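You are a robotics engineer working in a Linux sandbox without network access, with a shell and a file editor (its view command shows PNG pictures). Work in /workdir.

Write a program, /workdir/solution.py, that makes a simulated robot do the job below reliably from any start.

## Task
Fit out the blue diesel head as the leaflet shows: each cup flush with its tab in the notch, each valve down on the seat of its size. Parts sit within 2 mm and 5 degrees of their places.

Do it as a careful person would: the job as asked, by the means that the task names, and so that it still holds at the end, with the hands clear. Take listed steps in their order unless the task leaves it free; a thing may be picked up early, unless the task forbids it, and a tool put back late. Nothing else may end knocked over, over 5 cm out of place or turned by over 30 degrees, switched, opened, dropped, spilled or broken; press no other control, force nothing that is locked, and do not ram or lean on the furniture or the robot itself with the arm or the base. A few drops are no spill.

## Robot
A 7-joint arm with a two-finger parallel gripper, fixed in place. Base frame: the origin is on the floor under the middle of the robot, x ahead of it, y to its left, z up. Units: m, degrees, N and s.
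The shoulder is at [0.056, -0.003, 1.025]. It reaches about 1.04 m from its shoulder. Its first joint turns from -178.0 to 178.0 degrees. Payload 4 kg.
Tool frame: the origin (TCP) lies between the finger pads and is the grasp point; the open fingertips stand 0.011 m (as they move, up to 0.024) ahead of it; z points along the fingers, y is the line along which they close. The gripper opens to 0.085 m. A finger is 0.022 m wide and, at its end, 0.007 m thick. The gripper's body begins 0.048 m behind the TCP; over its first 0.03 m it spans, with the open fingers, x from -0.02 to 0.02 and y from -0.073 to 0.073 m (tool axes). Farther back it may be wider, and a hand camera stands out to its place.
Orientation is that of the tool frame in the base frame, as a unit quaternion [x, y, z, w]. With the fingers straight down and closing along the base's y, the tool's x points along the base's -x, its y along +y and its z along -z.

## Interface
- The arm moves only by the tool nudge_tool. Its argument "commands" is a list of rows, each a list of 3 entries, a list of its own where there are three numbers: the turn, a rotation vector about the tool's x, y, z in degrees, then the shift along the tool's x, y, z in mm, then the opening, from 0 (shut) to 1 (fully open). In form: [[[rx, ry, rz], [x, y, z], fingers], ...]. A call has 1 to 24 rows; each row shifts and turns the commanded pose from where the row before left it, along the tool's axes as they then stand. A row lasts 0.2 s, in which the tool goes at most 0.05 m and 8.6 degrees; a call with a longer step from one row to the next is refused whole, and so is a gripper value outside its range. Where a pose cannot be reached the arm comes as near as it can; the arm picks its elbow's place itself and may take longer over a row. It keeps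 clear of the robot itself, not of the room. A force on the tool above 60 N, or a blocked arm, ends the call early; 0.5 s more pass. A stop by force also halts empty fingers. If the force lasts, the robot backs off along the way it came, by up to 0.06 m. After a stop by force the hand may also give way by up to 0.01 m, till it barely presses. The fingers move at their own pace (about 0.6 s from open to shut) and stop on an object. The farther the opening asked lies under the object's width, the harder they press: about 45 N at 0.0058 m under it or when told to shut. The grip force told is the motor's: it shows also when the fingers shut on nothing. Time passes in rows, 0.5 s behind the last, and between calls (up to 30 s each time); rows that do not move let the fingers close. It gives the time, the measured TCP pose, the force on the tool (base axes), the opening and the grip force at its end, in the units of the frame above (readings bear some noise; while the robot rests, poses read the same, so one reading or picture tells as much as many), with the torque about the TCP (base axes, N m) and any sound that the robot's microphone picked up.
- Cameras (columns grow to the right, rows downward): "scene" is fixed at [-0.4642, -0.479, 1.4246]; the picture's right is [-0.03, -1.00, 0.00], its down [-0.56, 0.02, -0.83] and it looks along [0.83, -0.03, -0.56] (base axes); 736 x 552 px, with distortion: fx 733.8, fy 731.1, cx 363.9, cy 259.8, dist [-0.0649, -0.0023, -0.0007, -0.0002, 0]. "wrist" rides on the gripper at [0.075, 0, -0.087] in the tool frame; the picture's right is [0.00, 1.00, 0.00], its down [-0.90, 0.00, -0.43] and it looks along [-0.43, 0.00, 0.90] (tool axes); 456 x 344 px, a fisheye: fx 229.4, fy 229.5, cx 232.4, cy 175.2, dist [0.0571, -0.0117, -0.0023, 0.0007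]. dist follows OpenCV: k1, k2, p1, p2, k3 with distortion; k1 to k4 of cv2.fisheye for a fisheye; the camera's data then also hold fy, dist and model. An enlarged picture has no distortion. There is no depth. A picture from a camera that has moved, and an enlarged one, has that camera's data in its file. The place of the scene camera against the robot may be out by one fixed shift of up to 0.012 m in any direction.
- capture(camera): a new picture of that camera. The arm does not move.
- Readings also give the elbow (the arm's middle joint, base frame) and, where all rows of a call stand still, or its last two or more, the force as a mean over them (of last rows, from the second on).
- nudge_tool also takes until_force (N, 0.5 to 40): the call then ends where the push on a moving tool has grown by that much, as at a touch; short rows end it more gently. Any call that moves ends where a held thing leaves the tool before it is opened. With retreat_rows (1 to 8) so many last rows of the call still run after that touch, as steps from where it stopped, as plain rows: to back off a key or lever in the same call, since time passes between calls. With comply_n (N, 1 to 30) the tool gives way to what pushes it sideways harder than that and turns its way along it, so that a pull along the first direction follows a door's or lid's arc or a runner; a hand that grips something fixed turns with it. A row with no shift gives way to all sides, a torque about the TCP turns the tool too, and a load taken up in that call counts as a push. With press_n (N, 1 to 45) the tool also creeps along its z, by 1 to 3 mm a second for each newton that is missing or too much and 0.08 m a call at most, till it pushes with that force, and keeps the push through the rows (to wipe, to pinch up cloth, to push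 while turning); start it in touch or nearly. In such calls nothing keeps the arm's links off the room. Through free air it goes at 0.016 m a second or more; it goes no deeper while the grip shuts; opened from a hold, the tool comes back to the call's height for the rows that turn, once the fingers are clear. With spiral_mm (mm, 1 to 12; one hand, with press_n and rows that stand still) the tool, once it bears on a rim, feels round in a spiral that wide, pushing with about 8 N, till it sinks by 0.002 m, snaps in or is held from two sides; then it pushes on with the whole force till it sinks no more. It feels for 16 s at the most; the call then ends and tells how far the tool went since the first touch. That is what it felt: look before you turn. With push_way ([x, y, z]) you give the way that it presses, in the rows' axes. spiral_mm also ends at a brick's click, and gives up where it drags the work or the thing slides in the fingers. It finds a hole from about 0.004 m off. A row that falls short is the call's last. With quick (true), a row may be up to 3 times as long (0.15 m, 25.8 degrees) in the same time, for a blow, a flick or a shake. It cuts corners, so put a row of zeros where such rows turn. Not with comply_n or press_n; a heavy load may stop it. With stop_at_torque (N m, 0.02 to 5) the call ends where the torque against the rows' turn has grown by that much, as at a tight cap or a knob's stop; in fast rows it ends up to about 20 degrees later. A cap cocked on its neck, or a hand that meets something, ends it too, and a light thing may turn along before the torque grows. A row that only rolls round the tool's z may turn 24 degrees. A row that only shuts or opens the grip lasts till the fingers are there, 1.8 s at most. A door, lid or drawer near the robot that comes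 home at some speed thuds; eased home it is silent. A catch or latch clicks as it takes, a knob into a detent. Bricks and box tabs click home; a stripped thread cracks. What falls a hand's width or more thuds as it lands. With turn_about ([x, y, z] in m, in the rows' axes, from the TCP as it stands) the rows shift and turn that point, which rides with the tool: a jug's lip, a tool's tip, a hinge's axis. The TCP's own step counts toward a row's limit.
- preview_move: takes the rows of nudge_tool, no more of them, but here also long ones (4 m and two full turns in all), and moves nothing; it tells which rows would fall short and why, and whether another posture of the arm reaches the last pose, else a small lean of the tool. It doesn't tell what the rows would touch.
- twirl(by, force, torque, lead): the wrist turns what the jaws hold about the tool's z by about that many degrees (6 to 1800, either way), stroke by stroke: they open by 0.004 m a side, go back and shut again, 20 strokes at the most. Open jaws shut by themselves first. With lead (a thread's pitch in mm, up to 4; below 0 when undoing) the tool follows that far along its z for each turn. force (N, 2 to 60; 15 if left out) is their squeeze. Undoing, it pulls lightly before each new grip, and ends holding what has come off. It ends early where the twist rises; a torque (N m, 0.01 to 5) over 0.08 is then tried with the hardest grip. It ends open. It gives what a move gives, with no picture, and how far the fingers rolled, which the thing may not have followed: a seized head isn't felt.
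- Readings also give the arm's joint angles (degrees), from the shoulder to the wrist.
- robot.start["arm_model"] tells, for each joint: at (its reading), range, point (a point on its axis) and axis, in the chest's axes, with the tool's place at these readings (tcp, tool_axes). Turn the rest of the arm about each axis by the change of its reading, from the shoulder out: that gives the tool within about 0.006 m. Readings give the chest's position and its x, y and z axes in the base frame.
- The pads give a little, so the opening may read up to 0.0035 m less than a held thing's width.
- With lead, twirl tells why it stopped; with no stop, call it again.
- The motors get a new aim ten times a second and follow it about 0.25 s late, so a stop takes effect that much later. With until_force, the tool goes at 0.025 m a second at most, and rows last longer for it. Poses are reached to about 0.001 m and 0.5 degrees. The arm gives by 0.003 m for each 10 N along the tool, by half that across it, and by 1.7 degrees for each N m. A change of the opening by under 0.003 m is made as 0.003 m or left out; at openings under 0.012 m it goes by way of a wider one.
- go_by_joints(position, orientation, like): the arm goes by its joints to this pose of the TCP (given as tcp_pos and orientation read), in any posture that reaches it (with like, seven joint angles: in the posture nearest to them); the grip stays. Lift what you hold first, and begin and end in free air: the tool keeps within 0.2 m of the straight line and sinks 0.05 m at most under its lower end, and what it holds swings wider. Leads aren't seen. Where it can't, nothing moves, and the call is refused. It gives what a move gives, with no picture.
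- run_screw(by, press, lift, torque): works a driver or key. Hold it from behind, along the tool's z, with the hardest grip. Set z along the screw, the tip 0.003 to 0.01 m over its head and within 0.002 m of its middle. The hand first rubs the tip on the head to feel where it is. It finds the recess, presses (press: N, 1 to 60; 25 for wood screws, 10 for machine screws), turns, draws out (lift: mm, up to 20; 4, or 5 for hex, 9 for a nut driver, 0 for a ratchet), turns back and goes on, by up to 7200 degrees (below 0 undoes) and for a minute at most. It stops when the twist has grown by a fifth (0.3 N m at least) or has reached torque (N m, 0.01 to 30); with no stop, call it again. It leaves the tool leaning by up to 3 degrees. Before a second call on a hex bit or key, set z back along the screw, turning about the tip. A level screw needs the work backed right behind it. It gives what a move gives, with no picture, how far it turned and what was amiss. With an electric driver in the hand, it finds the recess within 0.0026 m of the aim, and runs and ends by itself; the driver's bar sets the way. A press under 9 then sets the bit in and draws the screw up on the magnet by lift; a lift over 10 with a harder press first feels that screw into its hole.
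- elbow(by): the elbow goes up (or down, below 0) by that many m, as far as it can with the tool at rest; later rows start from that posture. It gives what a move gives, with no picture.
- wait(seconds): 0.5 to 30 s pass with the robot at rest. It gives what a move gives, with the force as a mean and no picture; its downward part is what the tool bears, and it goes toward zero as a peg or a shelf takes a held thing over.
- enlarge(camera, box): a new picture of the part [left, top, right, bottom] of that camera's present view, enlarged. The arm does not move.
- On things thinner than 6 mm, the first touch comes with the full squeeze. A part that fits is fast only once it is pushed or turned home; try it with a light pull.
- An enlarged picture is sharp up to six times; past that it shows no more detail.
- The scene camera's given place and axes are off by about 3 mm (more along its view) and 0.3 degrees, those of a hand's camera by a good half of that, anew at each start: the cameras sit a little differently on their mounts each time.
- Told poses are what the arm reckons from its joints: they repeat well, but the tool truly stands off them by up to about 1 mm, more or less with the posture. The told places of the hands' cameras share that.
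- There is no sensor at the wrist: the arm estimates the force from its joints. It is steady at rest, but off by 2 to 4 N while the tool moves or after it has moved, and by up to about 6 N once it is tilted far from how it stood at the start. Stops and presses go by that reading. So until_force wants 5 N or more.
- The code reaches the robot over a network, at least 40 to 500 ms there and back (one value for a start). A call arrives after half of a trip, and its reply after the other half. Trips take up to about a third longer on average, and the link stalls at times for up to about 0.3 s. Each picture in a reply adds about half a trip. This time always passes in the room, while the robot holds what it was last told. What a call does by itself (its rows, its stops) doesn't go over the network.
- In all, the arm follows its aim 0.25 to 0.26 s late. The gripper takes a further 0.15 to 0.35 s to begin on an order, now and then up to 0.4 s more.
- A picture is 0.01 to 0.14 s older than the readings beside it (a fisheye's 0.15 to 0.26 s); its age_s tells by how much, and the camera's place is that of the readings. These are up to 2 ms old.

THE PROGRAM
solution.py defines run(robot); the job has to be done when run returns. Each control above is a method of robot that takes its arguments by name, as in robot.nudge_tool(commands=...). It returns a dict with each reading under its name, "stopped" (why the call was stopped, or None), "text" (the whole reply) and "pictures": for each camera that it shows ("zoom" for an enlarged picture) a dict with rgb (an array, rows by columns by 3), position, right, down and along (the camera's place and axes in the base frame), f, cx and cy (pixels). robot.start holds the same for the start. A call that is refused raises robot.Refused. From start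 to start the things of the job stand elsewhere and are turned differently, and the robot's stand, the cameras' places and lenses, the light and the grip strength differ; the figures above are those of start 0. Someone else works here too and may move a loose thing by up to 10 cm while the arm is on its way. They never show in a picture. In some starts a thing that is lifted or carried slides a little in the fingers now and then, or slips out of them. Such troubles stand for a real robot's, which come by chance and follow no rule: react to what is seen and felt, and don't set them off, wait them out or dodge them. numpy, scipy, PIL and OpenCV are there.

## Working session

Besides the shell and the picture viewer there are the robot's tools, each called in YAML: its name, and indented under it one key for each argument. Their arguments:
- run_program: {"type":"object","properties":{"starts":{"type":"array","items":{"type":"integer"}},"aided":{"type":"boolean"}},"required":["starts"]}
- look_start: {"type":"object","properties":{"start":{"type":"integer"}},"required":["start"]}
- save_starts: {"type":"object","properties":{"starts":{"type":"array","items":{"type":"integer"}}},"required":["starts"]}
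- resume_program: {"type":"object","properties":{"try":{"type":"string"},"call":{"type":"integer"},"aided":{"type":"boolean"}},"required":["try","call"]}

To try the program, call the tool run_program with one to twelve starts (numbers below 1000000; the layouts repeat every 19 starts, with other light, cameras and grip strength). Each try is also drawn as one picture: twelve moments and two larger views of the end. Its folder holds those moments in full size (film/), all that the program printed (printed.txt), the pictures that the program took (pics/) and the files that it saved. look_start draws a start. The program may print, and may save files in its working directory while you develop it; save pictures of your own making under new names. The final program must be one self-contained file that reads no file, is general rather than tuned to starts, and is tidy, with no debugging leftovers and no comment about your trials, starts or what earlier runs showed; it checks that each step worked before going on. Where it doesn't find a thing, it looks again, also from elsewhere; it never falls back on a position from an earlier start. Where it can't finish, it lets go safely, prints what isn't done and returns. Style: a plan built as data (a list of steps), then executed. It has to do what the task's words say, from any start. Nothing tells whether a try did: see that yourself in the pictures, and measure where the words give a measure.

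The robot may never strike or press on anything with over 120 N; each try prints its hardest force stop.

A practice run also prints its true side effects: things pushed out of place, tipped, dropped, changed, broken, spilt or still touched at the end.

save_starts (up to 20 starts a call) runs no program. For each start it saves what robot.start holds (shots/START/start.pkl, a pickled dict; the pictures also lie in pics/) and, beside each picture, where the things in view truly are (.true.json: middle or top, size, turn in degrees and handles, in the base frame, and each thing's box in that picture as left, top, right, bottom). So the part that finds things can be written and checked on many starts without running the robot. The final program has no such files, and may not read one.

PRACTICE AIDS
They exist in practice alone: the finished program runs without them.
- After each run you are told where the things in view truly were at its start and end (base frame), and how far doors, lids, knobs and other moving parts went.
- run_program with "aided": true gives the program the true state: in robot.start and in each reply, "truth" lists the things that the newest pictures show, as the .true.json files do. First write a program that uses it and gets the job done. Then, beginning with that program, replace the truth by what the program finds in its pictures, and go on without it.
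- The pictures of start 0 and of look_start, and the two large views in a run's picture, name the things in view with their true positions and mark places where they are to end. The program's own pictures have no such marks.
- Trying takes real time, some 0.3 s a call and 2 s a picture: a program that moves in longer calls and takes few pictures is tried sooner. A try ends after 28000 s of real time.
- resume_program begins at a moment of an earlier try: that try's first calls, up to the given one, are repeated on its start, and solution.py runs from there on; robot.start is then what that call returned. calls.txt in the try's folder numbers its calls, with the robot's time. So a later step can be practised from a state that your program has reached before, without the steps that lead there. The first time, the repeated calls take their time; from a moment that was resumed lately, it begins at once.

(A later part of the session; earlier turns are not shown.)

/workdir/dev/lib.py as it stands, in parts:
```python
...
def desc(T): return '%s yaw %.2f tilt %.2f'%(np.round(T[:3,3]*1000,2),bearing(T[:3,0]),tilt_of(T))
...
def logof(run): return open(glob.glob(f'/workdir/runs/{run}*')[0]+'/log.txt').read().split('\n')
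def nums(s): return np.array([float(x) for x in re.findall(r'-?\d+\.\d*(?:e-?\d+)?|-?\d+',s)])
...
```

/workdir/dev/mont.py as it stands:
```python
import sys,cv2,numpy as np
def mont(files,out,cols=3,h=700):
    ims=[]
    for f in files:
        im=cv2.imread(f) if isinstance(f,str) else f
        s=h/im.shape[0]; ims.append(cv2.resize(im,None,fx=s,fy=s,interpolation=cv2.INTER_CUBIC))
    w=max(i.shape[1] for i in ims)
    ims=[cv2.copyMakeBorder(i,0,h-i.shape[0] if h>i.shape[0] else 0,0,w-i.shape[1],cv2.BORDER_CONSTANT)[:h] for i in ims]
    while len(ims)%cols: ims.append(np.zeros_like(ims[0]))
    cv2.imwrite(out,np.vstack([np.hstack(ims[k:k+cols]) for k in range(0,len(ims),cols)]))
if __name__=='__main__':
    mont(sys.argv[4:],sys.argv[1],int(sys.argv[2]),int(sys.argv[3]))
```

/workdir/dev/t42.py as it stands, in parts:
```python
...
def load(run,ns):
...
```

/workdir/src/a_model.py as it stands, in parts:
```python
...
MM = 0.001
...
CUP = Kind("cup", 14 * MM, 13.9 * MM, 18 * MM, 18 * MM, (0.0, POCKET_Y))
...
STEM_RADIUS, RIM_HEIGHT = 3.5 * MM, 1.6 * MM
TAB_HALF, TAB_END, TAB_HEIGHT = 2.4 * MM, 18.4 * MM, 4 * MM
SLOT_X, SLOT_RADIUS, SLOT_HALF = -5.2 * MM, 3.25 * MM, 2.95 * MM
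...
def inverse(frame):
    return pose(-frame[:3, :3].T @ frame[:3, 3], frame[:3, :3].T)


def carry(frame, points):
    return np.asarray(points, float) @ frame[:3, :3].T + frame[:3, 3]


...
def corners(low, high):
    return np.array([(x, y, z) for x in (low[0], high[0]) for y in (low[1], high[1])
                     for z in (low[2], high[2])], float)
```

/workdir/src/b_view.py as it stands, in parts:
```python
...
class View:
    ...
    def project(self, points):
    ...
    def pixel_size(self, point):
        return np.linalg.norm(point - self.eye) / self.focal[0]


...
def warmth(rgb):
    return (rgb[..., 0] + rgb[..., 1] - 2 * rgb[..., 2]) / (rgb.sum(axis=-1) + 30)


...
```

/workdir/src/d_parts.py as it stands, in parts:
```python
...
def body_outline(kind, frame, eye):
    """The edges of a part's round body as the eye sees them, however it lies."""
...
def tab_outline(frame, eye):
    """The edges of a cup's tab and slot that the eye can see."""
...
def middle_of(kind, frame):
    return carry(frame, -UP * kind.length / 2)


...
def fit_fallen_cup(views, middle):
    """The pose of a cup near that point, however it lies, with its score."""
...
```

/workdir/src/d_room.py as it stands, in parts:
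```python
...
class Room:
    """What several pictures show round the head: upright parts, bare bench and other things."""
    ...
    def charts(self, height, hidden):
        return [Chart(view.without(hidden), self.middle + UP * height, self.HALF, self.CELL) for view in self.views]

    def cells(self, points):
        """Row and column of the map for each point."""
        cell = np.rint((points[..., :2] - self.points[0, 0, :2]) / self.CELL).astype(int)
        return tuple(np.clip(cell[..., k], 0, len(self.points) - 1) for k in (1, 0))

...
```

```bash
cd /workdir; for r in runs/017_start2 runs/017_start3; do echo == $r; grep -E "check" $r/log.txt | head -9 | cut -c1-90; grep -E "TUMB|TROUB|brass|examined|plan|set down|left|measure fallen|NOTE|!" $r/log.txt | cut -c1-260; done
```

```text
== runs/017_start2
[19 41s] check cup 0 [-0.13 -0.02  0.39] 3.269 0.565 0.023 TRUE [0.201, -0.573, 0.749] yaw
[22 43s] check large valve 0 [0.01 0.01 1.31] -0.000 0.407 0.675 TRUE [0.201, -0.573, 0.74
[25 46s] check small valve 0 [0.02 0.03 1.5 ] 0.000 0.323 0.556 TRUE [0.16, -0.739, 0.749]
[28 48s] check cup 1 [-0.05 -0.11  0.72] 2.657 0.619 0.028 TRUE [0.32, -0.47, 0.795] yaw -
[31 51s] check large valve 1 [0.02 0.03 1.19] 0.000 0.406 0.668 TRUE [0.32, -0.47, 0.795] 
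[34 53s] check small valve 1 [ 0.01 -0.    1.3 ] 0.000 0.312 0.568 TRUE [0.243, -0.532, 0.
[37 55s] check cup 2 [-0.07 -0.08  0.51] 2.847 0.635 0.028 TRUE [0.32, -0.47, 0.795] yaw -
[40 58s] check large valve 2 [ 0.04 -0.05  1.65] -0.000 0.368 0.685 TRUE [0.32, -0.47, 0.7
[43 60s] check small valve 2 [0.02 0.01 1.49] -0.000 0.334 0.571 TRUE [0.32, -0.47, 0.795]
[49 68s] plan [ 160.79 -739.22  758.19] yaw -170.00 tilt 0.00 cost 12.701 9.054 grip 145 lean 24.000 swing 84.421 0
[62 110s] NOTE nudge_tool ['heard: thud']
[64 113s] TUMBLED [ 109.6 -616.   889.2] yaw 130.41 tilt 132.21
[70 124s] brass [(0.88, [0.176, -0.806, 0.751]), (0.72, [-0.092, -1.006, 0.751]), (0.77, [-0.057, -0.786, 0.751]), (0.53, [-0.052, -0.906, 0.751]), (0.58, [0.021, -0.831, 0.751]), (0.64, [0.261, -0.439, 0.751]), (0.49, [0.066, -0.871, 0.751]), (0.46, [0.088, -
[79 138s] examined cup [ 177.87 -807.1   754.7 ] yaw -147.33 tilt 89.04 middle [ 172.94 -799.57  754.55] x [-0.73 -0.47  0.5 ] 0.781 TRUE [0.173, -0.8, 0.755] yaw -146.0 tilt 90 top 0.775
[79 138s] plan [ 177.87 -807.1   754.7 ] yaw -147.33 tilt 89.04 cost inf inf grip 0 lean 118.023 swing -164.567 336
[88 151s] examined cup [ -63.39 -788.02  753.18] yaw 89.59 tilt 111.72 middle [ -58.62 -781.15  756.51] x [ 0.    0.43 -0.9 ] 0.441 TRUE [-0.074, -0.81, 0.756] yaw -127.0 tilt 0 top 0.773
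[97 162s] examined cup [  -95.17 -1013.69   751.74] yaw -1.26 tilt 106.11 middle [  -89.8  -1006.92   754.24] x [ 0.43 -0.01 -0.9 ] 0.102 TRUE [-0.111, -0.984, 0.8] yaw -135.0 tilt 0 top 0.81
[106 173s] examined cup [ 254.62 -447.48  741.99] yaw -23.14 tilt 115.16 middle [ 260.55 -441.9   745.82] x [ 0.7  -0.3  -0.65] 0.341 TRUE [0.243, -0.532, 0.749] yaw -79.0 tilt 0 top 0.758
[106 173s] plan [ 200.59 -573.98  758.19] yaw 140.00 tilt 0.00 cost 1.806 0.893 grip 77 lean 8.000 swing -128.330 0
[106 173s] plan [ 243.61 -533.04  758.19] yaw -170.00 tilt 0.00 cost 12.723 9.178 grip 44 lean 32.000 swing -93.151 0
[131 215s] plan [ 243.44 -532.13  758.19] yaw -170.00 tilt 0.00 cost 12.597 9.059 grip 53 lean 32.000 swing -87.131 0
[143 245s] TUMBLED [  96.7 -659.7  886.5] yaw 125.63 tilt 128.70
[149 256s] plan [ 169.47 -764.34  758.19] yaw 140.00 tilt 0.00 cost 32.078 28.855 grip 98 lean 32.000 swing -101.456 0
[149 256s] plan [ 159.25 -810.91  758.19] yaw -50.00 tilt 0.00 cost 89.599 4.778 grip 19 lean 24.000 swing 10.757 336
[161 277s] examined cup [ 171.85 -766.18  738.78] yaw -96.00 tilt 179.44 middle [ 171.8  -766.11  747.78] x [-0.1  -0.99  0.01] 0.942 TRUE [0.173, -0.768, 0.749] yaw 178.0 tilt 180 top 0.758
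[161 277s] plan [ 171.85 -766.18  738.78] yaw -96.00 tilt 179.44 cost inf inf grip 0 lean 148.560 swing -152.495 336
[161 277s] TROUBLE it is not where it was seen
[169 291s] plan [ 170.41 -765.2   758.19] yaw 130.00 tilt 0.00 cost 30.331 27.917 grip 97 lean 24.000 swing -115.293 0
[169 291s] plan [ 159.06 -811.75  758.19] yaw -50.00 tilt 0.00 cost 89.599 4.778 grip 19 lean 24.000 swing 10.779 336
[181 310s] examined cup [ 171.94 -766.17  739.34] yaw -97.74 tilt 179.31 middle [ 171.87 -766.09  748.34] x [-0.13 -0.99  0.01] 0.928 TRUE [0.173, -0.768, 0.749] yaw 178.0 tilt 180 top 0.758
[181 310s] plan [ 171.94 -766.17  739.34] yaw -97.74 tilt 179.31 cost inf inf grip 0 lean 148.661 swing -154.738 336
[181 310s] TROUBLE it is not where it was seen
[189 324s] plan [ 158.81 -811.44  758.19] yaw -50.00 tilt 0.00 cost 89.606 4.778 grip 19 lean 24.000 swing 10.798 336
[189 324s] plan [ 169.02 -764.92  758.19] yaw -40.00 tilt 0.00 cost 113.501 29.581 grip 82 lean 24.000 swing 69.112 336
[203 354s] examined cup [ 164.08 -818.36  755.1 ] yaw -148.70 tilt 87.91 middle [ 159.79 -810.45  754.77] x [-0.5  -0.31 -0.81] 0.837 TRUE [0.159, -0.811, 0.753] yaw 29.0 tilt 90 top 0.774
[203 354s] plan [ 164.08 -818.36  755.1 ] yaw -148.70 tilt 87.91 cost inf inf grip 0 lean 78.812 swing 0.861 336
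[203 354s] TROUBLE it is not where it was seen
[211 368s] plan [ 170.22 -765.08  758.19] yaw -50.00 tilt 0.00 cost 113.698 29.717 grip 91 lean 24.000 swing 64.723 336
[211 368s] plan [ 158.89 -811.52  758.19] yaw -50.00 tilt 0.00 cost 89.600 4.778 grip 19 lean 24.000 swing 10.791 336
[225 399s] examined cup [ 164.   -818.33  754.75] yaw 17.79 tilt 87.49 middle [ 159.59 -810.49  754.36] x [ 0.2   0.07 -0.98] 0.827 TRUE [0.159, -0.811, 0.753] yaw 29.0 tilt 90 top 0.774
[225 399s] plan [ 164.   -818.33  754.75] yaw 17.79 tilt 87.49 cost inf inf grip 0 lean 58.598 swing 11.980 336
[225 399s] TROUBLE it is not where it was seen
[233 414s] brass [(0.72, [-0.092, -1.009, 0.751]), (0.87, [0.161, -0.816, 0.751]), (0.77, [-0.057, -0.786, 0.751]), (0.54, [-0.052, -0.906, 0.751]), (0.57, [0.021, -0.829, 0.751]), (0.64, [0.261, -0.439, 0.751]), (0.5, [0.066, -0.871, 0.751]), (0.45, [0.088, -
[242 426s] examined cup [ 164.06 -819.03  754.39] yaw -148.48 tilt 88.02 middle [ 159.64 -811.2   754.08] x [-0.59 -0.36 -0.72] 0.823 TRUE [0.159, -0.811, 0.753] yaw 29.0 tilt 90 top 0.774
[242 426s] plan [ 164.06 -819.03  754.39] yaw -148.48 tilt 88.02 cost inf inf grip 0 lean 83.070 swing -3.425 336
[251 439s] examined cup [ -63.36 -789.12  752.17] yaw 92.44 tilt 109.53 middle [ -58.55 -782.13  755.18] x [-0.02  0.41 -0.91] 0.401 TRUE [-0.074, -0.81, 0.756] yaw -127.0 tilt 0 top 0.773
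[260 450s] examined cup [  -87.35 -1011.98   747.06] yaw -10.39 tilt 125.37 middle [  -88.57 -1004.75   752.27] x [ 0.89 -0.16  0.43] 0.111 TRUE [-0.078, -1.016, 0.8] yaw -135.0 tilt 0 top 0.81
[269 461s] examined cup [ 254.43 -447.25  742.32] yaw -23.03 tilt 115.27 middle [ 260.36 -441.67  746.16] x [ 0.7  -0.3  -0.65] 0.326 TRUE [0.283, -0.431, 0.795] yaw -137.0 tilt 0 top 0.844
[269 461s] plan [ 169.82 -766.05  758.19] yaw 130.00 tilt 0.00 cost 30.120 27.672 grip 88 lean 24.000 swing -121.786 0
[281 480s] examined cup [ 172.05 -766.09  739.44] yaw -96.00 tilt 179.21 middle [ 171.95 -766.03  748.44] x [-0.1  -0.99  0.01] 0.944 TRUE [0.173, -0.768, 0.749] yaw 178.0 tilt 180 top 0.758
[281 480s] plan [ 172.05 -766.09  739.44] yaw -96.00 tilt 179.21 cost 332.857 64.313 grip 410 lean 24.786 swing 53.868 336
[284 492s] measure fallen cup [-0.4   0.62  0.  ] 0.738
[291 511s] set down [ 176.24 -550.97  739.55] yaw 179.73 tilt 179.83 for [ 175.69 -551.37  740.19] yaw 180.00 tilt 180.00 [-0.1, -0.3, 1.1] 0.028 TRUE [0.174, -0.552, 0.749] yaw 94.0 tilt 179 top 0.758
[294 516s] left TRUE [0.174, -0.553, 0.749] yaw 94.0 tilt 180 top 0.758
[301 528s] plan [ 173.49 -552.62  758.19] yaw 170.00 tilt 0.00 cost 0.529 0.314 grip 76 lean 0.000 swing -99.608 0
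[301 528s] plan [ 159.8  -810.83  758.19] yaw -60.00 tilt 0.00 cost 87.310 4.369 grip 82 lean 24.000 swing 47.897 336
[313 550s] examined cup [ 174.5  -552.69  739.25] yaw -176.00 tilt 179.49 middle [ 174.58 -552.72  748.25] x [-1.   -0.07  0.01] 0.912 TRUE [0.174, -0.553, 0.749] yaw 94.0 tilt 180 top 0.758
[313 550s] plan [ 174.5  -552.69  739.25] yaw -176.00 tilt 179.49 cost 185.551 6.901 grip 400 lean 44.531 swing 105.457 336
[316 564s] measure fallen cup [-0.01  0.05  0.  ] 0.818
[324 589s] set down [ 145.83 -584.38  755.39] yaw -147.86 tilt 89.82 for [ 145.99 -584.37  754.19] yaw -150.00 tilt 90.00 [2.8, 2.8, 0.8] 0.028 TRUE [0.137, -0.589, 0.756] yaw -60.0 tilt 90 top 0.772
[327 594s] left TRUE [0.136, -0.587, 0.756] yaw -60.0 tilt 90 top 0.774
[334 606s] brass [(0.72, [-0.094, -1.004, 0.751]), (0.76, [-0.057, -0.786, 0.751]), (0.77, [0.133, -0.589, 0.751]), (0.58, [0.021, -0.829, 0.751]), (0.52, [-0.054, -0.904, 0.751]), (0.64, [0.261, -0.441, 0.751]), (0.5, [0.063, -0.871, 0.751]), (0.46, [0.088, -
[343 619s] examined cup [ 143.02 -582.74  754.47] yaw 108.99 tilt 91.54 middle [ 135.22 -587.22  754.71] x [-0.05  0.13  0.99] 0.781 TRUE [0.136, -0.587, 0.756] yaw -60.0 tilt 90 top 0.774
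[343 619s] plan [ 143.02 -582.74  754.47] yaw 108.99 tilt 91.54 cost 95.278 2.205 grip 561 lean 8.140 swing -156.464 336
[345 626s] measure fallen cup [-0.22 -0.23  0.  ] 0.742
[353 647s] set down [ 128.99 -589.37  755.22] yaw -33.04 tilt 89.68 for [ 129.19 -588.87  754.19] yaw 0.00 tilt 90.00 [1.3, 2.7, 0.4] 0.018 TRUE [0.138, -0.589, 0.756] yaw 90.0 tilt 88 top 0.772
[356 652s] left TRUE [0.137, -0.592, 0.756] yaw 90.0 tilt 90 top 0.774
[363 664s] brass [(0.72, [-0.092, -1.009, 0.751]), (0.87, [0.161, -0.816, 0.751]), (0.76, [-0.057, -0.786, 0.751]), (0.53, [-0.052, -0.906, 0.751]), (0.58, [0.023, -0.829, 0.751]), (0.64, [0.261, -0.439, 0.751]), (0.63, [0.136, -0.596, 0.751]), (0.5, [0.066, -
[372 677s] examined cup [ 164.04 -818.34  755.66] yaw 18.91 tilt 87.82 middle [ 159.66 -810.49  755.32] x [ 0.2   0.07 -0.98] 0.665 TRUE [0.159, -0.811, 0.753] yaw 29.0 tilt 90 top 0.774
[372 677s] plan [ 164.04 -818.34  755.66] yaw 18.91 tilt 87.82 cost inf inf grip 0 lean 58.958 swing 11.880 336
[382 695s] brass [(0.77, [-0.052, -0.786, 0.751]), (0.67, [-0.092, -1.009, 0.751]), (0.66, [0.136, -0.594, 0.751]), (0.52, [-0.052, -0.906, 0.751]), (0.57, [0.021, -0.829, 0.751]), (0.57, [0.261, -0.436, 0.751]), (0.42, [-0.014, -0.971, 0.751]), (0.47, [0.066,
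[391 713s] examined cup [ -58.35 -790.41  737.27] yaw -36.89 tilt 148.59 middle [ -57.71 -785.77  744.95] x [ 0.77 -0.58  0.28] 0.444 TRUE [-0.074, -0.81, 0.756] yaw -127.0 tilt 0 top 0.773
[400 724s] examined cup [  -87.35 -1016.19   744.35] yaw -11.07 tilt 124.92 middle [  -88.42 -1008.89   749.5 ] x [ 0.89 -0.17  0.43] 0.111 TRUE [-0.078, -1.016, 0.8] yaw -135.0 tilt 0 top 0.81
[409 734s] examined cup [ 126.8  -591.86  754.49] yaw -93.48 tilt 90.56 middle [ 135.8  -591.99  754.58] x [-0.01 -0.21  0.98] 0.782 TRUE [0.137, -0.592, 0.756] yaw 90.0 tilt 90 top 0.774
[409 734s] plan [ 126.8  -591.86  754.49] yaw -93.48 tilt 90.56 cost 11.547 8.257 grip 80 lean 58.561 swing 108.991 0
[413 748s] measure fallen cup [ 0.62  0.36 -0.  ] 0.867
== runs/017_start3
[19 38s] check cup 0 [-0.12 -0.09  0.45] 3.240 0.581 0.022 TRUE [0.18, -0.526, 0.749] yaw 
[22 40s] check large valve 0 [-0.    0.04  1.28] -0.000 0.396 0.677 TRUE [0.287, -0.478, 0
[25 42s] check small valve 0 [0.02 0.01 1.53] -0.000 0.306 0.553 TRUE [0.097, -0.677, 0.74
[28 44s] check cup 1 [-0.02 -0.15  0.6 ] 2.647 0.631 0.023 TRUE [0.287, -0.478, 0.795] yaw
[31 46s] check large valve 1 [0.   0.04 1.25] -0.000 0.385 0.682 TRUE [0.287, -0.478, 0.79
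[34 48s] check small valve 1 [ 0.03 -0.    1.51] -0.000 0.313 0.557 TRUE [0.287, -0.478, 0
[37 50s] check cup 2 [-0.08 -0.09  0.38] 3.422 0.576 0.021 TRUE [0.287, -0.478, 0.795] yaw
[40 52s] check large valve 2 [ 0.   -0.    1.34] -0.000 0.368 0.671 TRUE [0.287, -0.478, 0
[43 54s] check small valve 2 [0.01 0.   1.56] -0.000 0.344 0.559 TRUE [0.287, -0.478, 0.79
[49 62s] plan [ 181.44 -526.39  757.75] yaw -170.00 tilt 0.00 cost 0.679 0.500 grip 76 lean 0.000 swing -80.983 0
[61 93s] TUMBLED [ 109.1 -617.6  888. ] yaw 130.06 tilt 132.30
[67 103s] plan [ 119.41 -569.44  757.75] yaw 130.00 tilt 0.00 cost 0.328 0.149 grip 76 lean 0.000 swing -133.948 0
[67 103s] plan [  97.97 -676.63  757.75] yaw -130.00 tilt 0.00 cost 1.593 1.238 grip 49 lean 0.000 swing -49.204 0
[67 103s] plan [ 146.99 -668.65  757.75] yaw 130.00 tilt 0.00 cost 2.588 1.753 grip 113 lean 8.000 swing -107.749 0
[100 159s] plan [ 146.28 -668.48  757.75] yaw -10.00 tilt 0.00 cost 4.106 2.995 grip 66 lean 8.000 swing 82.460 0
[114 191s] examined cup [ 148.   -668.43  738.25] yaw -52.00 tilt 177.78 middle [ 148.23 -668.69  747.24] x [ 0.62 -0.79 -0.04] 0.902 TRUE [0.15, -0.669, 0.749] yaw -140.0 tilt 180 top 0.758
[114 191s] plan [ 148.   -668.43  738.25] yaw -52.00 tilt 177.78 cost 274.281 9.866 grip 407 lean 22.049 swing 70.396 336
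[117 203s] measure fallen cup [-1.25  1.15 -0.  ] 0.704
[127 227s] TUMBLED [  69.5 -638.7  854. ] yaw 135.69 tilt 131.84
[133 238s] brass [(0.72, [-0.091, -1.01, 0.751]), (0.75, [-0.056, -0.788, 0.751]), (0.76, [0.024, -0.715, 0.751]), (0.53, [-0.051, -0.908, 0.751]), (0.58, [0.024, -0.83, 0.751]), (0.5, [0.066, -0.873, 0.751]), (0.47, [0.089, -0.928, 0.751]), (0.52, [0.321, -0.
[142 250s] examined cup [  27.72 -720.73  753.34] yaw -144.41 tilt 91.35 middle [  22.35 -713.51  753.55] x [-0.64 -0.46 -0.62] 0.818 TRUE [0.022, -0.713, 0.753] yaw 37.0 tilt 90 top 0.774
[142 250s] plan [  27.72 -720.73  753.34] yaw -144.41 tilt 91.35 cost 270.275 1.917 grip 511 lean 2.422 swing -51.444 336
[144 258s] measure fallen cup [-0.38  0.93 -0.  ] 0.781
[151 276s] set down [ 110.35 -609.17  754.01] yaw 179.99 tilt 90.12 for [ 108.86 -609.07  753.75] yaw 180.00 tilt 90.00 [-0.7, -0.8, 0.9] 0.018 TRUE [0.11, -0.6, 0.753] yaw -2.0 tilt 89 top 0.772
[154 281s] left TRUE [0.11, -0.6, 0.753] yaw 1.0 tilt 90 top 0.772
[160 290s] brass [(0.72, [-0.091, -1.01, 0.751]), (0.72, [-0.091, -1.008, 0.751]), (0.75, [-0.056, -0.788, 0.751]), (0.82, [0.111, -0.603, 0.751]), (0.53, [-0.049, -0.908, 0.751]), (0.58, [0.024, -0.83, 0.751]), (0.5, [0.066, -0.873, 0.751]), (0.54, [0.269, -0
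[169 302s] examined cup [ 111.07 -610.57  754.05] yaw -179.76 tilt 90.67 middle [ 110.99 -601.57  754.15] x [-0.93 -0.   -0.37] 0.775 TRUE [0.11, -0.6, 0.753] yaw 1.0 tilt 90 top 0.772
[169 302s] plan [ 111.07 -610.57  754.05] yaw -179.76 tilt 90.67 cost 186.840 5.179 grip 535 lean 41.987 swing -73.815 336
[171 310s] measure fallen cup [ 1.68  0.47 -0.  ] 0.739
[178 328s] set down [ 105.64 -608.95  753.08] yaw 150.32 tilt 89.88 for [ 104.36 -607.86  753.75] yaw 150.00 tilt 90.00 [0.0, 0.6, 3.3] 0.018 TRUE [0.107, -0.6, 0.755] yaw 152.0 tilt 89 top 0.775
[181 333s] left TRUE [0.109, -0.601, 0.755] yaw 150.0 tilt 90 top 0.776
[187 342s] brass [(0.72, [-0.091, -1.01, 0.751]), (0.72, [-0.091, -1.008, 0.751]), (0.75, [-0.056, -0.788, 0.751]), (0.82, [0.109, -0.603, 0.751]), (0.53, [-0.051, -0.908, 0.751]), (0.58, [0.024, -0.83, 0.751]), (0.5, [0.066, -0.873, 0.751]), (0.55, [0.269, -0
[196 353s] examined cup [ 105.12 -611.37  754.37] yaw 150.96 tilt 90.53 middle [ 109.54 -603.54  754.45] x [-0.69  0.38  0.62] 0.748 TRUE [0.109, -0.601, 0.755] yaw 150.0 tilt 90 top 0.776
[196 353s] plan [ 105.12 -611.37  754.37] yaw 150.96 tilt 90.53 cost 100.157 5.538 grip 553 lean 32.017 swing 71.914 336
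[199 365s] measure fallen cup [ 0.41  0.45 -0.  ] 0.672
[206 385s] set down [ 100.62 -595.82  754.14] yaw -169.50 tilt 90.08 for [ 101.06 -595.57  753.75] yaw -30.00 tilt 90.00 [0.3, 0.3, 1.7] 0.018 TRUE [0.109, -0.6, 0.756] yaw 60.0 tilt 90 top 0.772
[209 390s] left TRUE [0.111, -0.597, 0.756] yaw 60.0 tilt 90 top 0.775
[215 400s] brass [(0.72, [-0.091, -1.01, 0.751]), (0.72, [-0.091, -1.008, 0.751]), (0.76, [-0.056, -0.788, 0.751]), (0.53, [-0.051, -0.908, 0.751]), (0.58, [0.024, -0.83, 0.751]), (0.5, [0.066, -0.873, 0.751]), (0.52, [0.321, -0.365, 0.751]), (0.4, [-0.014, -0
[224 412s] examined cup [ -57.9  -794.66  757.2 ] yaw -23.84 tilt 102.29 middle [ -52.84 -787.47  759.12] x [ 0.68 -0.3  -0.67] 0.436 TRUE [-0.074, -0.81, 0.756] yaw -127.0 tilt 0 top 0.773
[233 422s] examined cup [  -86.52 -1012.9    746.67] yaw -10.91 tilt 125.05 middle [  -87.64 -1005.62   751.83] x [ 0.89 -0.17  0.43] 0.096 TRUE [-0.078, -1.016, 0.8] yaw -135.0 tilt 0 top 0.81
[242 431s] examined cup [  21.29 -843.81  750.12] yaw -48.82 tilt 85.50 middle [  27.77 -837.61  749.41] x [ 0.57 -0.65 -0.49] 0.281 TRUE [0.066, -0.903, 0.778] yaw -135.0 tilt 0 top 0.806
[242 431s] plan [  97.87 -677.07  757.75] yaw -130.00 tilt 0.00 cost 1.238 0.998 grip 76 lean 0.000 swing -31.193 0
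```

```bash
cd /workdir/dev; cat > t44.py <<'EOF'
from t42 import *
# crops around a point in given pictures
run=sys.argv[1]; p=np.array([float(x) for x in sys.argv[2].split(',')]); ns=list(map(int,sys.argv[3:]))
C,hand,head,views=load(run,ns)
ims=[]
for v in views:
    u=v.project(p); r=0.035/v.pixel_size(p)
    M=np.float32([[150/r,0,150-u[0]*150/r],[0,150/r,150-u[1]*150/r]])
    ims.append(cv2.warpAffine(v.rgb[:,:,::-1].astype(np.uint8),M,(300,300),flags=cv2.INTER_CUBIC))
while len(ims)%6: ims.append(ims[0]*0)
cv2.imwrite('/workdir/pics/a.jpg',np.vstack([np.hstack(ims[i:i+6]) for i in range(0,len(ims),6)]))
EOF
python3 t44.py 017_start3 0.111,-0.6,0.754 211 213 215 183 185 187 190 193 196 163 166 169
```

```text
(no output)
```

View /workdir/pics/a.jpg

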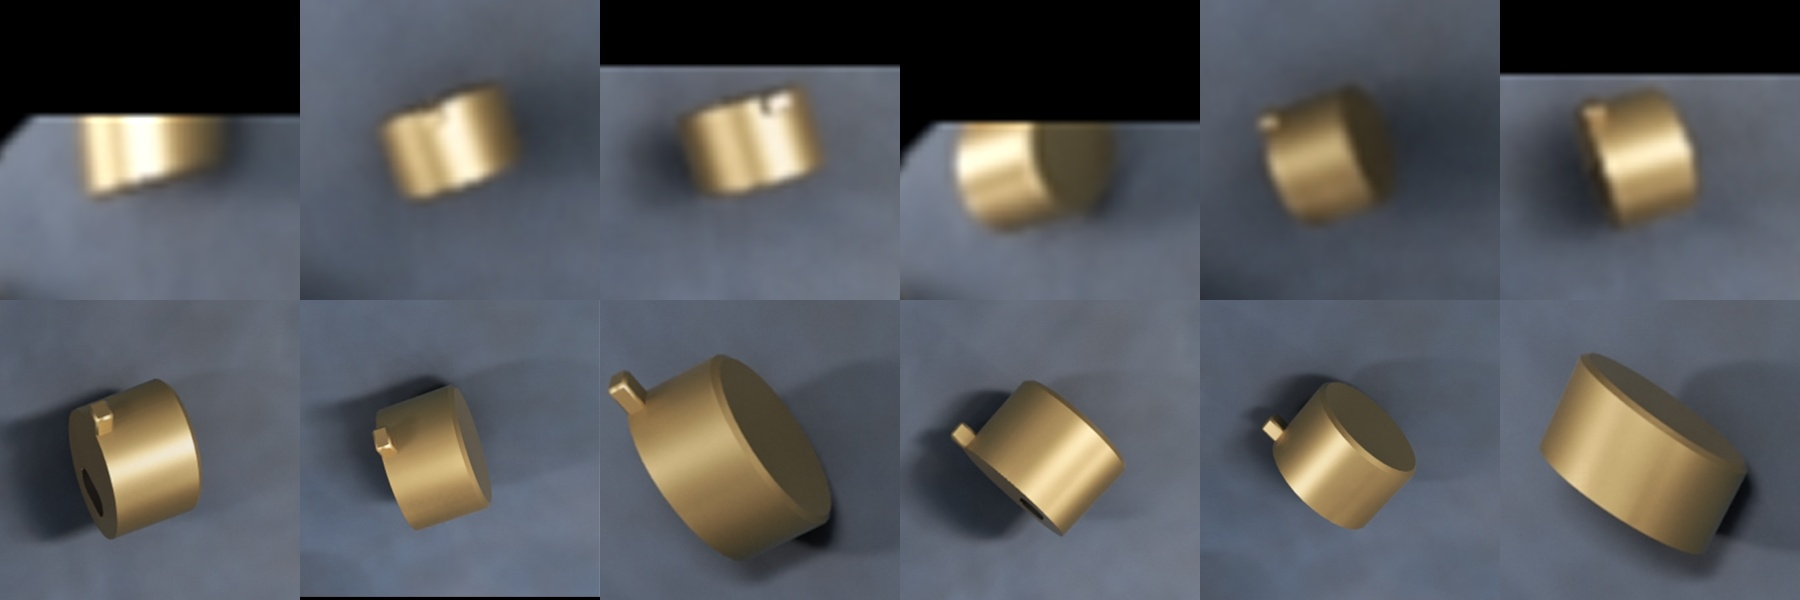

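```bash
cd /workdir/dev; cat > t45.py <<'EOF'
from t42 import *
import lib
C,hand,head,views=load('017_start3',[211,213,215])
room=Room(head,views)
p=np.array([0.111,-0.597,0.751])
print(room.blue, room.top[room.cells(p)], room.bare[room.cells(p)], carry(inverse(head),p))
ch=room.charts(11*MM,[room.casting]); r,c=room.cells(p)
for k in ch: print((100*(warmth(k.rgb)-room.blue)*k.seen)[r-6:r+7:2,c-6:c+7:2].round())
ims=[np.clip(k.rgb*k.seen[...,None],0,255).astype(np.uint8)[::-1,:,::-1] for k in ch]
ims.append(np.dstack([room.top*100,room.bare*200,room.top*0]).astype(np.uint8)[::-1])
cv2.imwrite('/workdir/pics/a.jpg',cv2.resize(np.vstack([np.hstack(ims[:2]),np.hstack(ims[2:])]),None,fx=1.5,fy=1.5))
EOF
python3 t45.py | grep -v upright
```

```text
-0.09007075 True False [-0.1331  0.1672 -0.1037]
[[23. 23. 25. 15.  1.  0. -0.]
 [25. 25. 20. 16.  6.  1.  1.]
 [ 0. 14. 12. 16. 21.  3.  1.]
 [ 0.  0. 22. 31. 33. 11.  1.]
 [ 0.  0.  0. 38. 36. 23.  0.]
 [ 0.  0.  0.  0. 28. 15. -1.]
 [ 0.  0.  0.  0.  0.  1. -1.]]
[[ 4. 22. 33. 31.  8. -1. -1.]
 [25. 33. 33. 35. 25.  2. -1.]
 [17. 32. 31. 24. 19. 10. -1.]
 [ 2. 26. 20. 20. 29. 24. -1.]
 [ 0. 11. 24. 34. 38. 28.  0.]
 [-1.  2. 28. 36. 25.  4. -2.]
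 [-1. -0.  4.  9. -0. -2. -3.]]
[[-1. -0. 15. 21.  2.  0. -1.]
 [ 7. 29. 36. 33. 22.  1. -0.]
 [13. 33. 30. 32. 32. 10. -0.]
 [ 3. 27. 33. 28. 19. 17.  1.]
 [ 2. 12. 22. 17. 23. 32.  6.]
 [ 0.  2. 16. 26. 34. 17.  3.]
 [ 0.  0.  5. 20.  6.  3.  2.]]
```

View /workdir/pics/a.jpg

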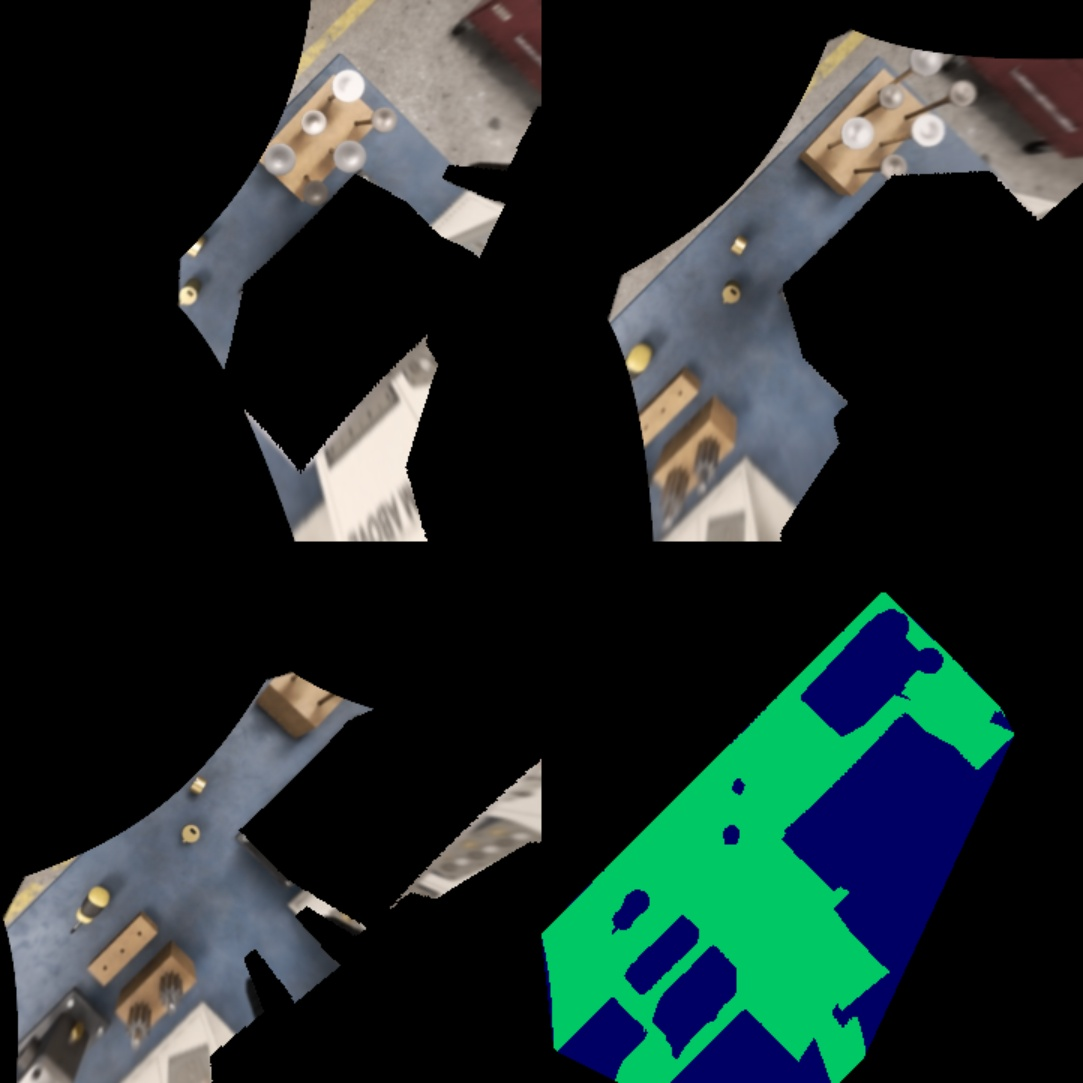

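```bash
cd /workdir/dev; sed -i 's/TAB_HALF, TAB_END, TAB_HEIGHT = 2.4 \* MM, 18.4 \* MM, 4 \* MM/TAB_HALF, TAB_END, TAB_HEIGHT = 2.4 * MM, 18.4 * MM, 3 * MM/' ../src/a_model.py
cat > t46.py <<'EOF'
from t42 import *
# overlays of all examined cups
rows=[]
def crop(v,p,pts,S=260):
    u=v.project(p); r=np.abs(v.project(p+corners((-.017,)*3,(.017,)*3))-u).max()
    k=S/2/r
    M=np.float32([[k,0,S/2-u[0]*k],[0,k,S/2-u[1]*k]])
    im=cv2.warpAffine(v.rgb[:,:,::-1].astype(np.uint8),M,(S,S),flags=cv2.INTER_CUBIC)
    for q,col in pts:
        for x,y in (v.project(q)-u)*k+S/2: cv2.circle(im,(int(x*16),int(y*16)),14,col,-1,cv2.LINE_AA,4)
    return im
for run in sys.argv[1:]:
    ex=[(int(l[1:].split()[0]),nums(l.split('middle')[1])[:3]*MM,float(l.split('TRUE')[0].split()[-1])) for l in logof(run) if 'examined cup' in l]
    for n,mid,sc in ex:
        if sc<0.55: continue
        C,hand,head,views=load(run,[n-6,n-3,n])
        t=time.time(); part,score=fit_fallen_cup(views,np.r_[mid[:2]+0.002,0.751])
        print(run,n,desc(part),part[:3,0].round(2),round(score,2),round(time.time()-t,1))
        rows.append(np.hstack([crop(v,middle_of(CUP,part),[(carry(part,body_outline(CUP,part,v.eye)[:,:3]),(0,255,0)),(carry(part,tab_outline(part,v.eye)[:,:3]),(0,0,255))]) for v in views]))
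        cv2.putText(rows[-1],str(n),(5,20),0,0.7,(255,255,255),2)
if len(rows)%2: rows.append(rows[0]*0)
cv2.imwrite('/workdir/pics/a.jpg',np.vstack([np.hstack(rows[i:i+2]) for i in range(0,len(rows),2)]))
EOF
python3 t46.py 017_start2
```

```text
017_start2 79 [ 177.94 -807.27  754.72] yaw -147.35 tilt 89.05 [-0.76 -0.48  0.44] 0.78 1.2
017_start2 161 [ 171.83 -766.16  738.8 ] yaw -96.00 tilt 179.47 [-0.1  -0.99  0.01] 0.86 1.4
017_start2 181 [ 171.91 -766.14  739.38] yaw -97.74 tilt 179.30 [-0.13 -0.99  0.01] 0.85 1.3
017_start2 203 [ 164.1  -818.35  755.11] yaw -149.17 tilt 87.87 [-0.59 -0.35 -0.72] 0.84 1.3
017_start2 225 [ 164.06 -818.48  754.74] yaw -148.12 tilt 87.56 [-0.59 -0.37 -0.72] 0.83 1.2
017_start2 242 [ 164.02 -819.04  754.37] yaw -148.62 tilt 88.06 [-0.59 -0.36 -0.72] 0.82 1.3
017_start2 281 [ 172.04 -766.06  739.46] yaw -96.00 tilt 179.17 [-0.1  -0.99  0.  ] 0.86 1.3
017_start2 313 [ 174.49 -552.69  739.27] yaw -176.00 tilt 179.52 [-1.   -0.07  0.01] 0.91 1.3
017_start2 343 [ 142.78 -582.62  754.76] yaw 108.66 tilt 91.70 [-0.05  0.13  0.99] 0.76 1.2
017_start2 372 [ 164.   -818.35  755.64] yaw -148.72 tilt 87.85 [-0.59 -0.36 -0.72] 0.67 1.2
017_start2 409 [ 126.78 -591.85  754.47] yaw -93.61 tilt 90.59 [-0.01 -0.21  0.98] 0.78 1.2
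```

View /workdir/pics/a.jpg

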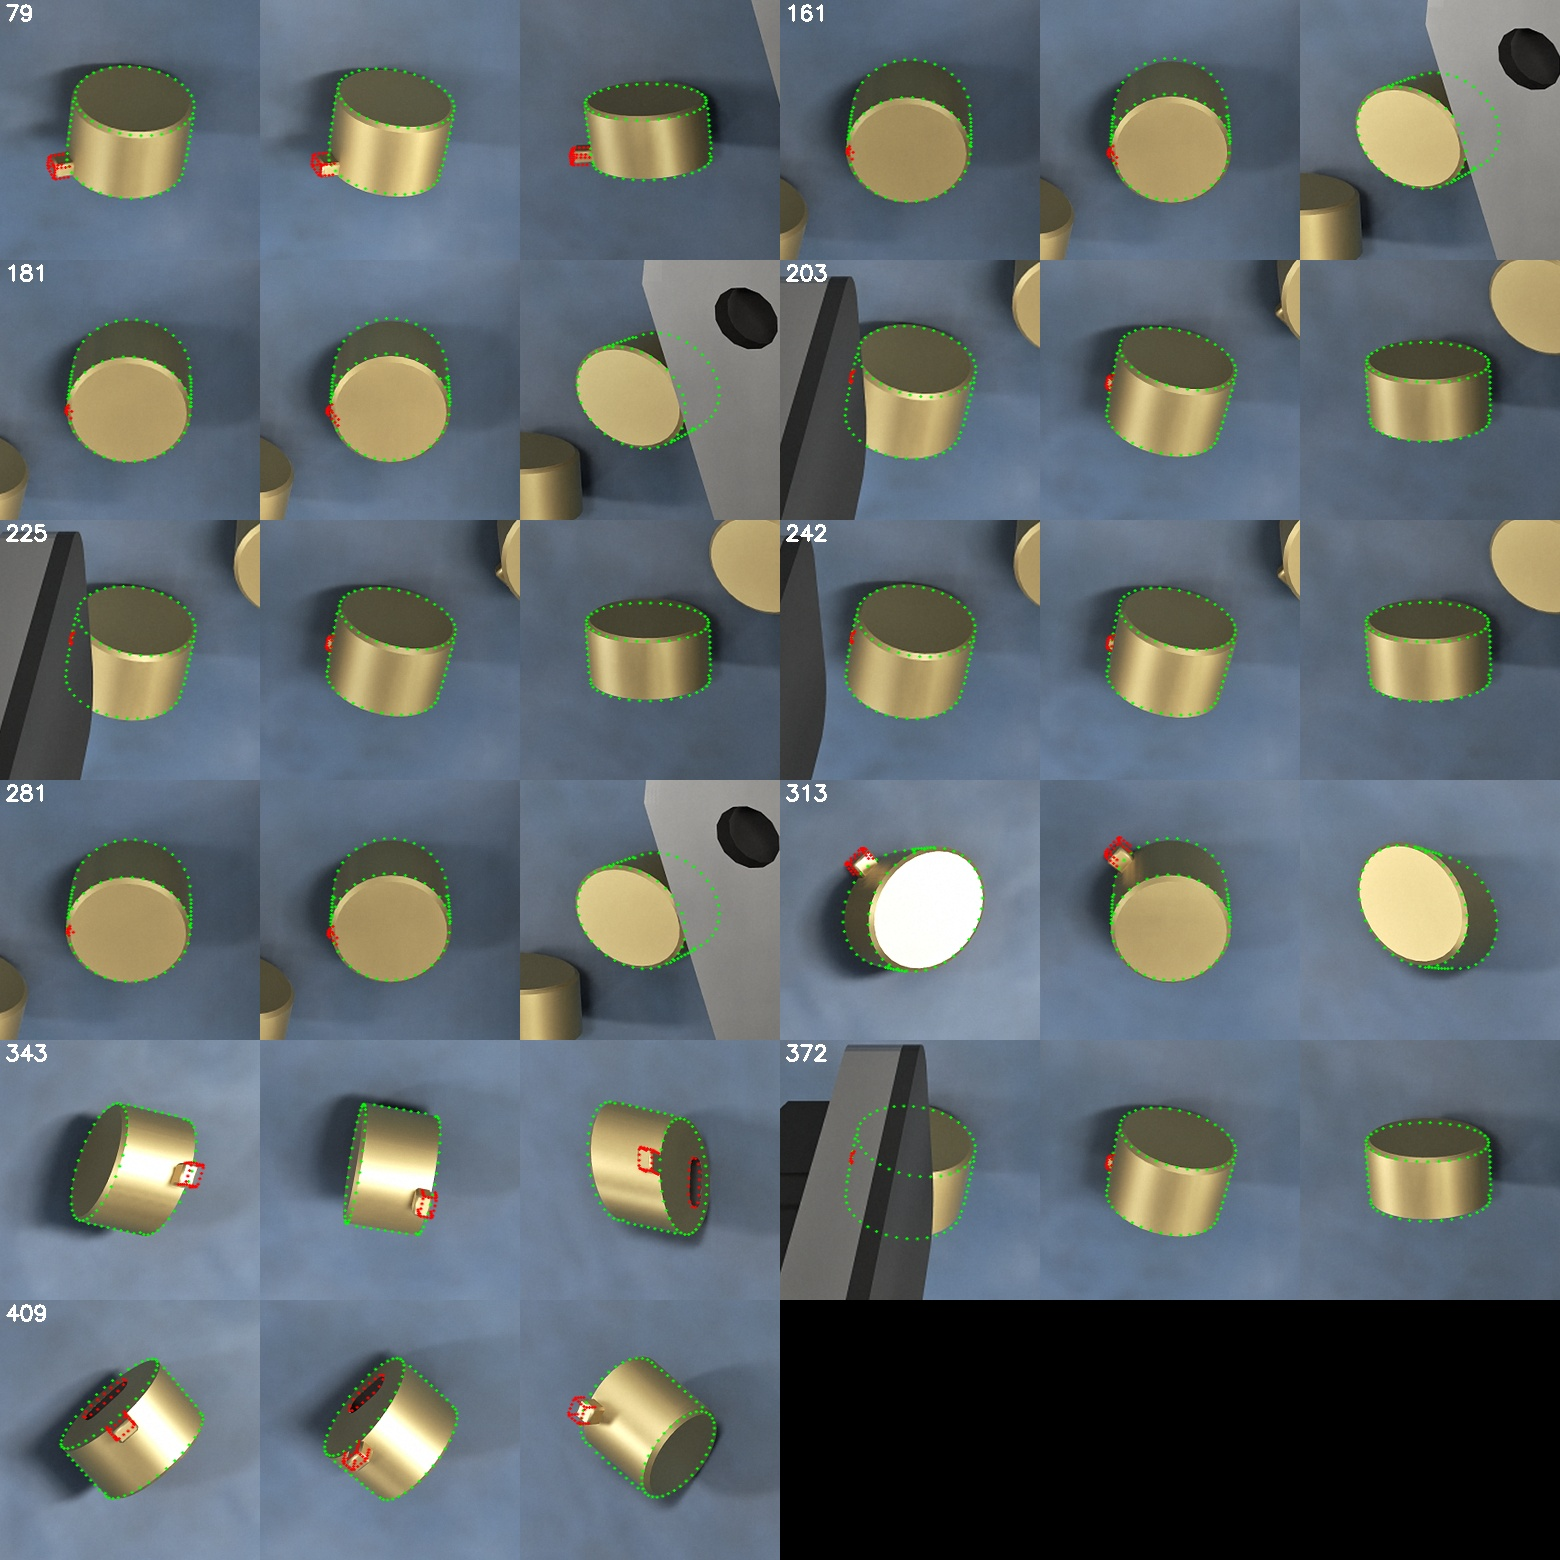

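```bash
cd /workdir; for r in runs/016_* runs/017_*; do echo $r; grep "upright cup" $r/log.txt | awk '{printf "%s ", $NF}' | tr ' ' '\n' | sort -n | uniq -c | awk '{printf "%s ", $2}'; echo; grep -E "upright (large|small)" $r/log.txt | awk '{printf "%.2f\n", $NF}' | sort -n | uniq -c | awk '{printf "%s(%s) ", $2,$1}'; echo; done; cd dev; python3 - <<'EOF'
from t42 import *
import cProfile,pstats
C,hand,head,views=load('017_start3',[211,213,215])
globals()['log']=lambda *a:None
cProfile.run('Room(head,views)','/tmp/p'); pstats.Stats('/tmp/p').sort_stats('cumtime').print_stats(12)
EOF
```

```text
runs/016_start0
0.928 0.934 0.935 0.953 0.958 0.959 
0.73(7) 0.74(5) 0.75(3) 0.76(5) 0.77(1) 0.84(1) 0.85(2) 0.86(1) 0.87(2) 0.88(2) 0.89(2) 0.91(5) 0.92(6) 0.93(3) 0.94(1) 0.95(5) 
runs/016_start1
0.956 0.958 0.959 0.963 0.965 
0.76(1) 0.77(2) 0.79(1) 0.80(4) 0.81(1) 0.85(2) 0.86(6) 0.90(4) 0.91(9) 0.92(3) 0.93(5) 0.94(1) 
runs/017_start2
0.762 0.763 0.764 0.765 0.766 0.767 0.771 0.773 0.775 0.937 0.955 0.956 0.961 0.966 
0.60(1) 0.61(3) 0.62(3) 0.64(1) 0.70(1) 0.79(1) 0.81(3) 0.82(2) 0.83(1) 0.84(4) 0.85(12) 0.86(12) 0.87(2) 0.88(1) 0.91(1) 0.92(9) 0.93(9) 0.94(3) 
runs/017_start3
0.768 0.770 0.942 0.946 0.948 0.949 0.950 0.953 0.954 0.957 
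0.80(1) 0.81(2) 0.82(1) 0.83(1) 0.84(1) 0.86(1) 0.87(3) 0.88(7) 0.89(5) 0.90(7) 0.91(7) 0.92(6) 
upright cup [  97.87 -677.08  757.7 ] yaw -130.00 tilt 0.00 0.954
upright large valve [ 323.81 -439.23  843.7 ] yaw 0.00 tilt 0.00 0.915
upright large valve [ 321.76 -362.11  843.7 ] yaw 0.00 tilt 0.00 0.913
upright large valve [ 246.87 -442.27  843.7 ] yaw 0.00 tilt 0.00 0.891
upright small valve [ 284.07 -402.11  843.7 ] yaw 0.00 tilt 0.00 0.899
upright small valve [ 361.14 -398.85  843.7 ] yaw 0.00 tilt 0.00 0.879
upright small valve [ 286.48 -478.84  843.7 ] yaw 0.00 tilt 0.00 0.840
Sat Dec 26 03:38:15 2026    /tmp/p

         9453 function calls (9424 primitive calls) in 4.159 seconds

   Ordered by: cumulative time
   List reduced from 271 to 12 due to restriction <12>

   ncalls  tottime  percall  cumtime  percall filename:lineno(function)
        1    0.000    0.000    4.159    4.159 {built-in method builtins.exec}
        1    0.001    0.001    4.159    4.159 <string>:1(<module>)
        1    0.001    0.001    4.158    4.158 src:595(__init__)
        3    0.004    0.001    4.094    1.365 src:630(spot_upright)
        9    0.007    0.001    4.086    0.454 src:481(spot_parts)
        3    0.163    0.054    3.422    1.141 src:217(match)
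      660    3.394    0.005    3.394    0.005 {filter2D}
      648    0.002    0.000    3.243    0.005 src:223(spread)
        6    0.020    0.003    0.327    0.054 src:468(ring_score)
       12    0.031    0.003    0.273    0.023 src:201(__init__)
       15    0.164    0.011    0.182    0.012 src:152(project)
      198    0.176    0.001    0.176    0.001 {method 'reduce' of 'numpy.ufunc' objects}
```

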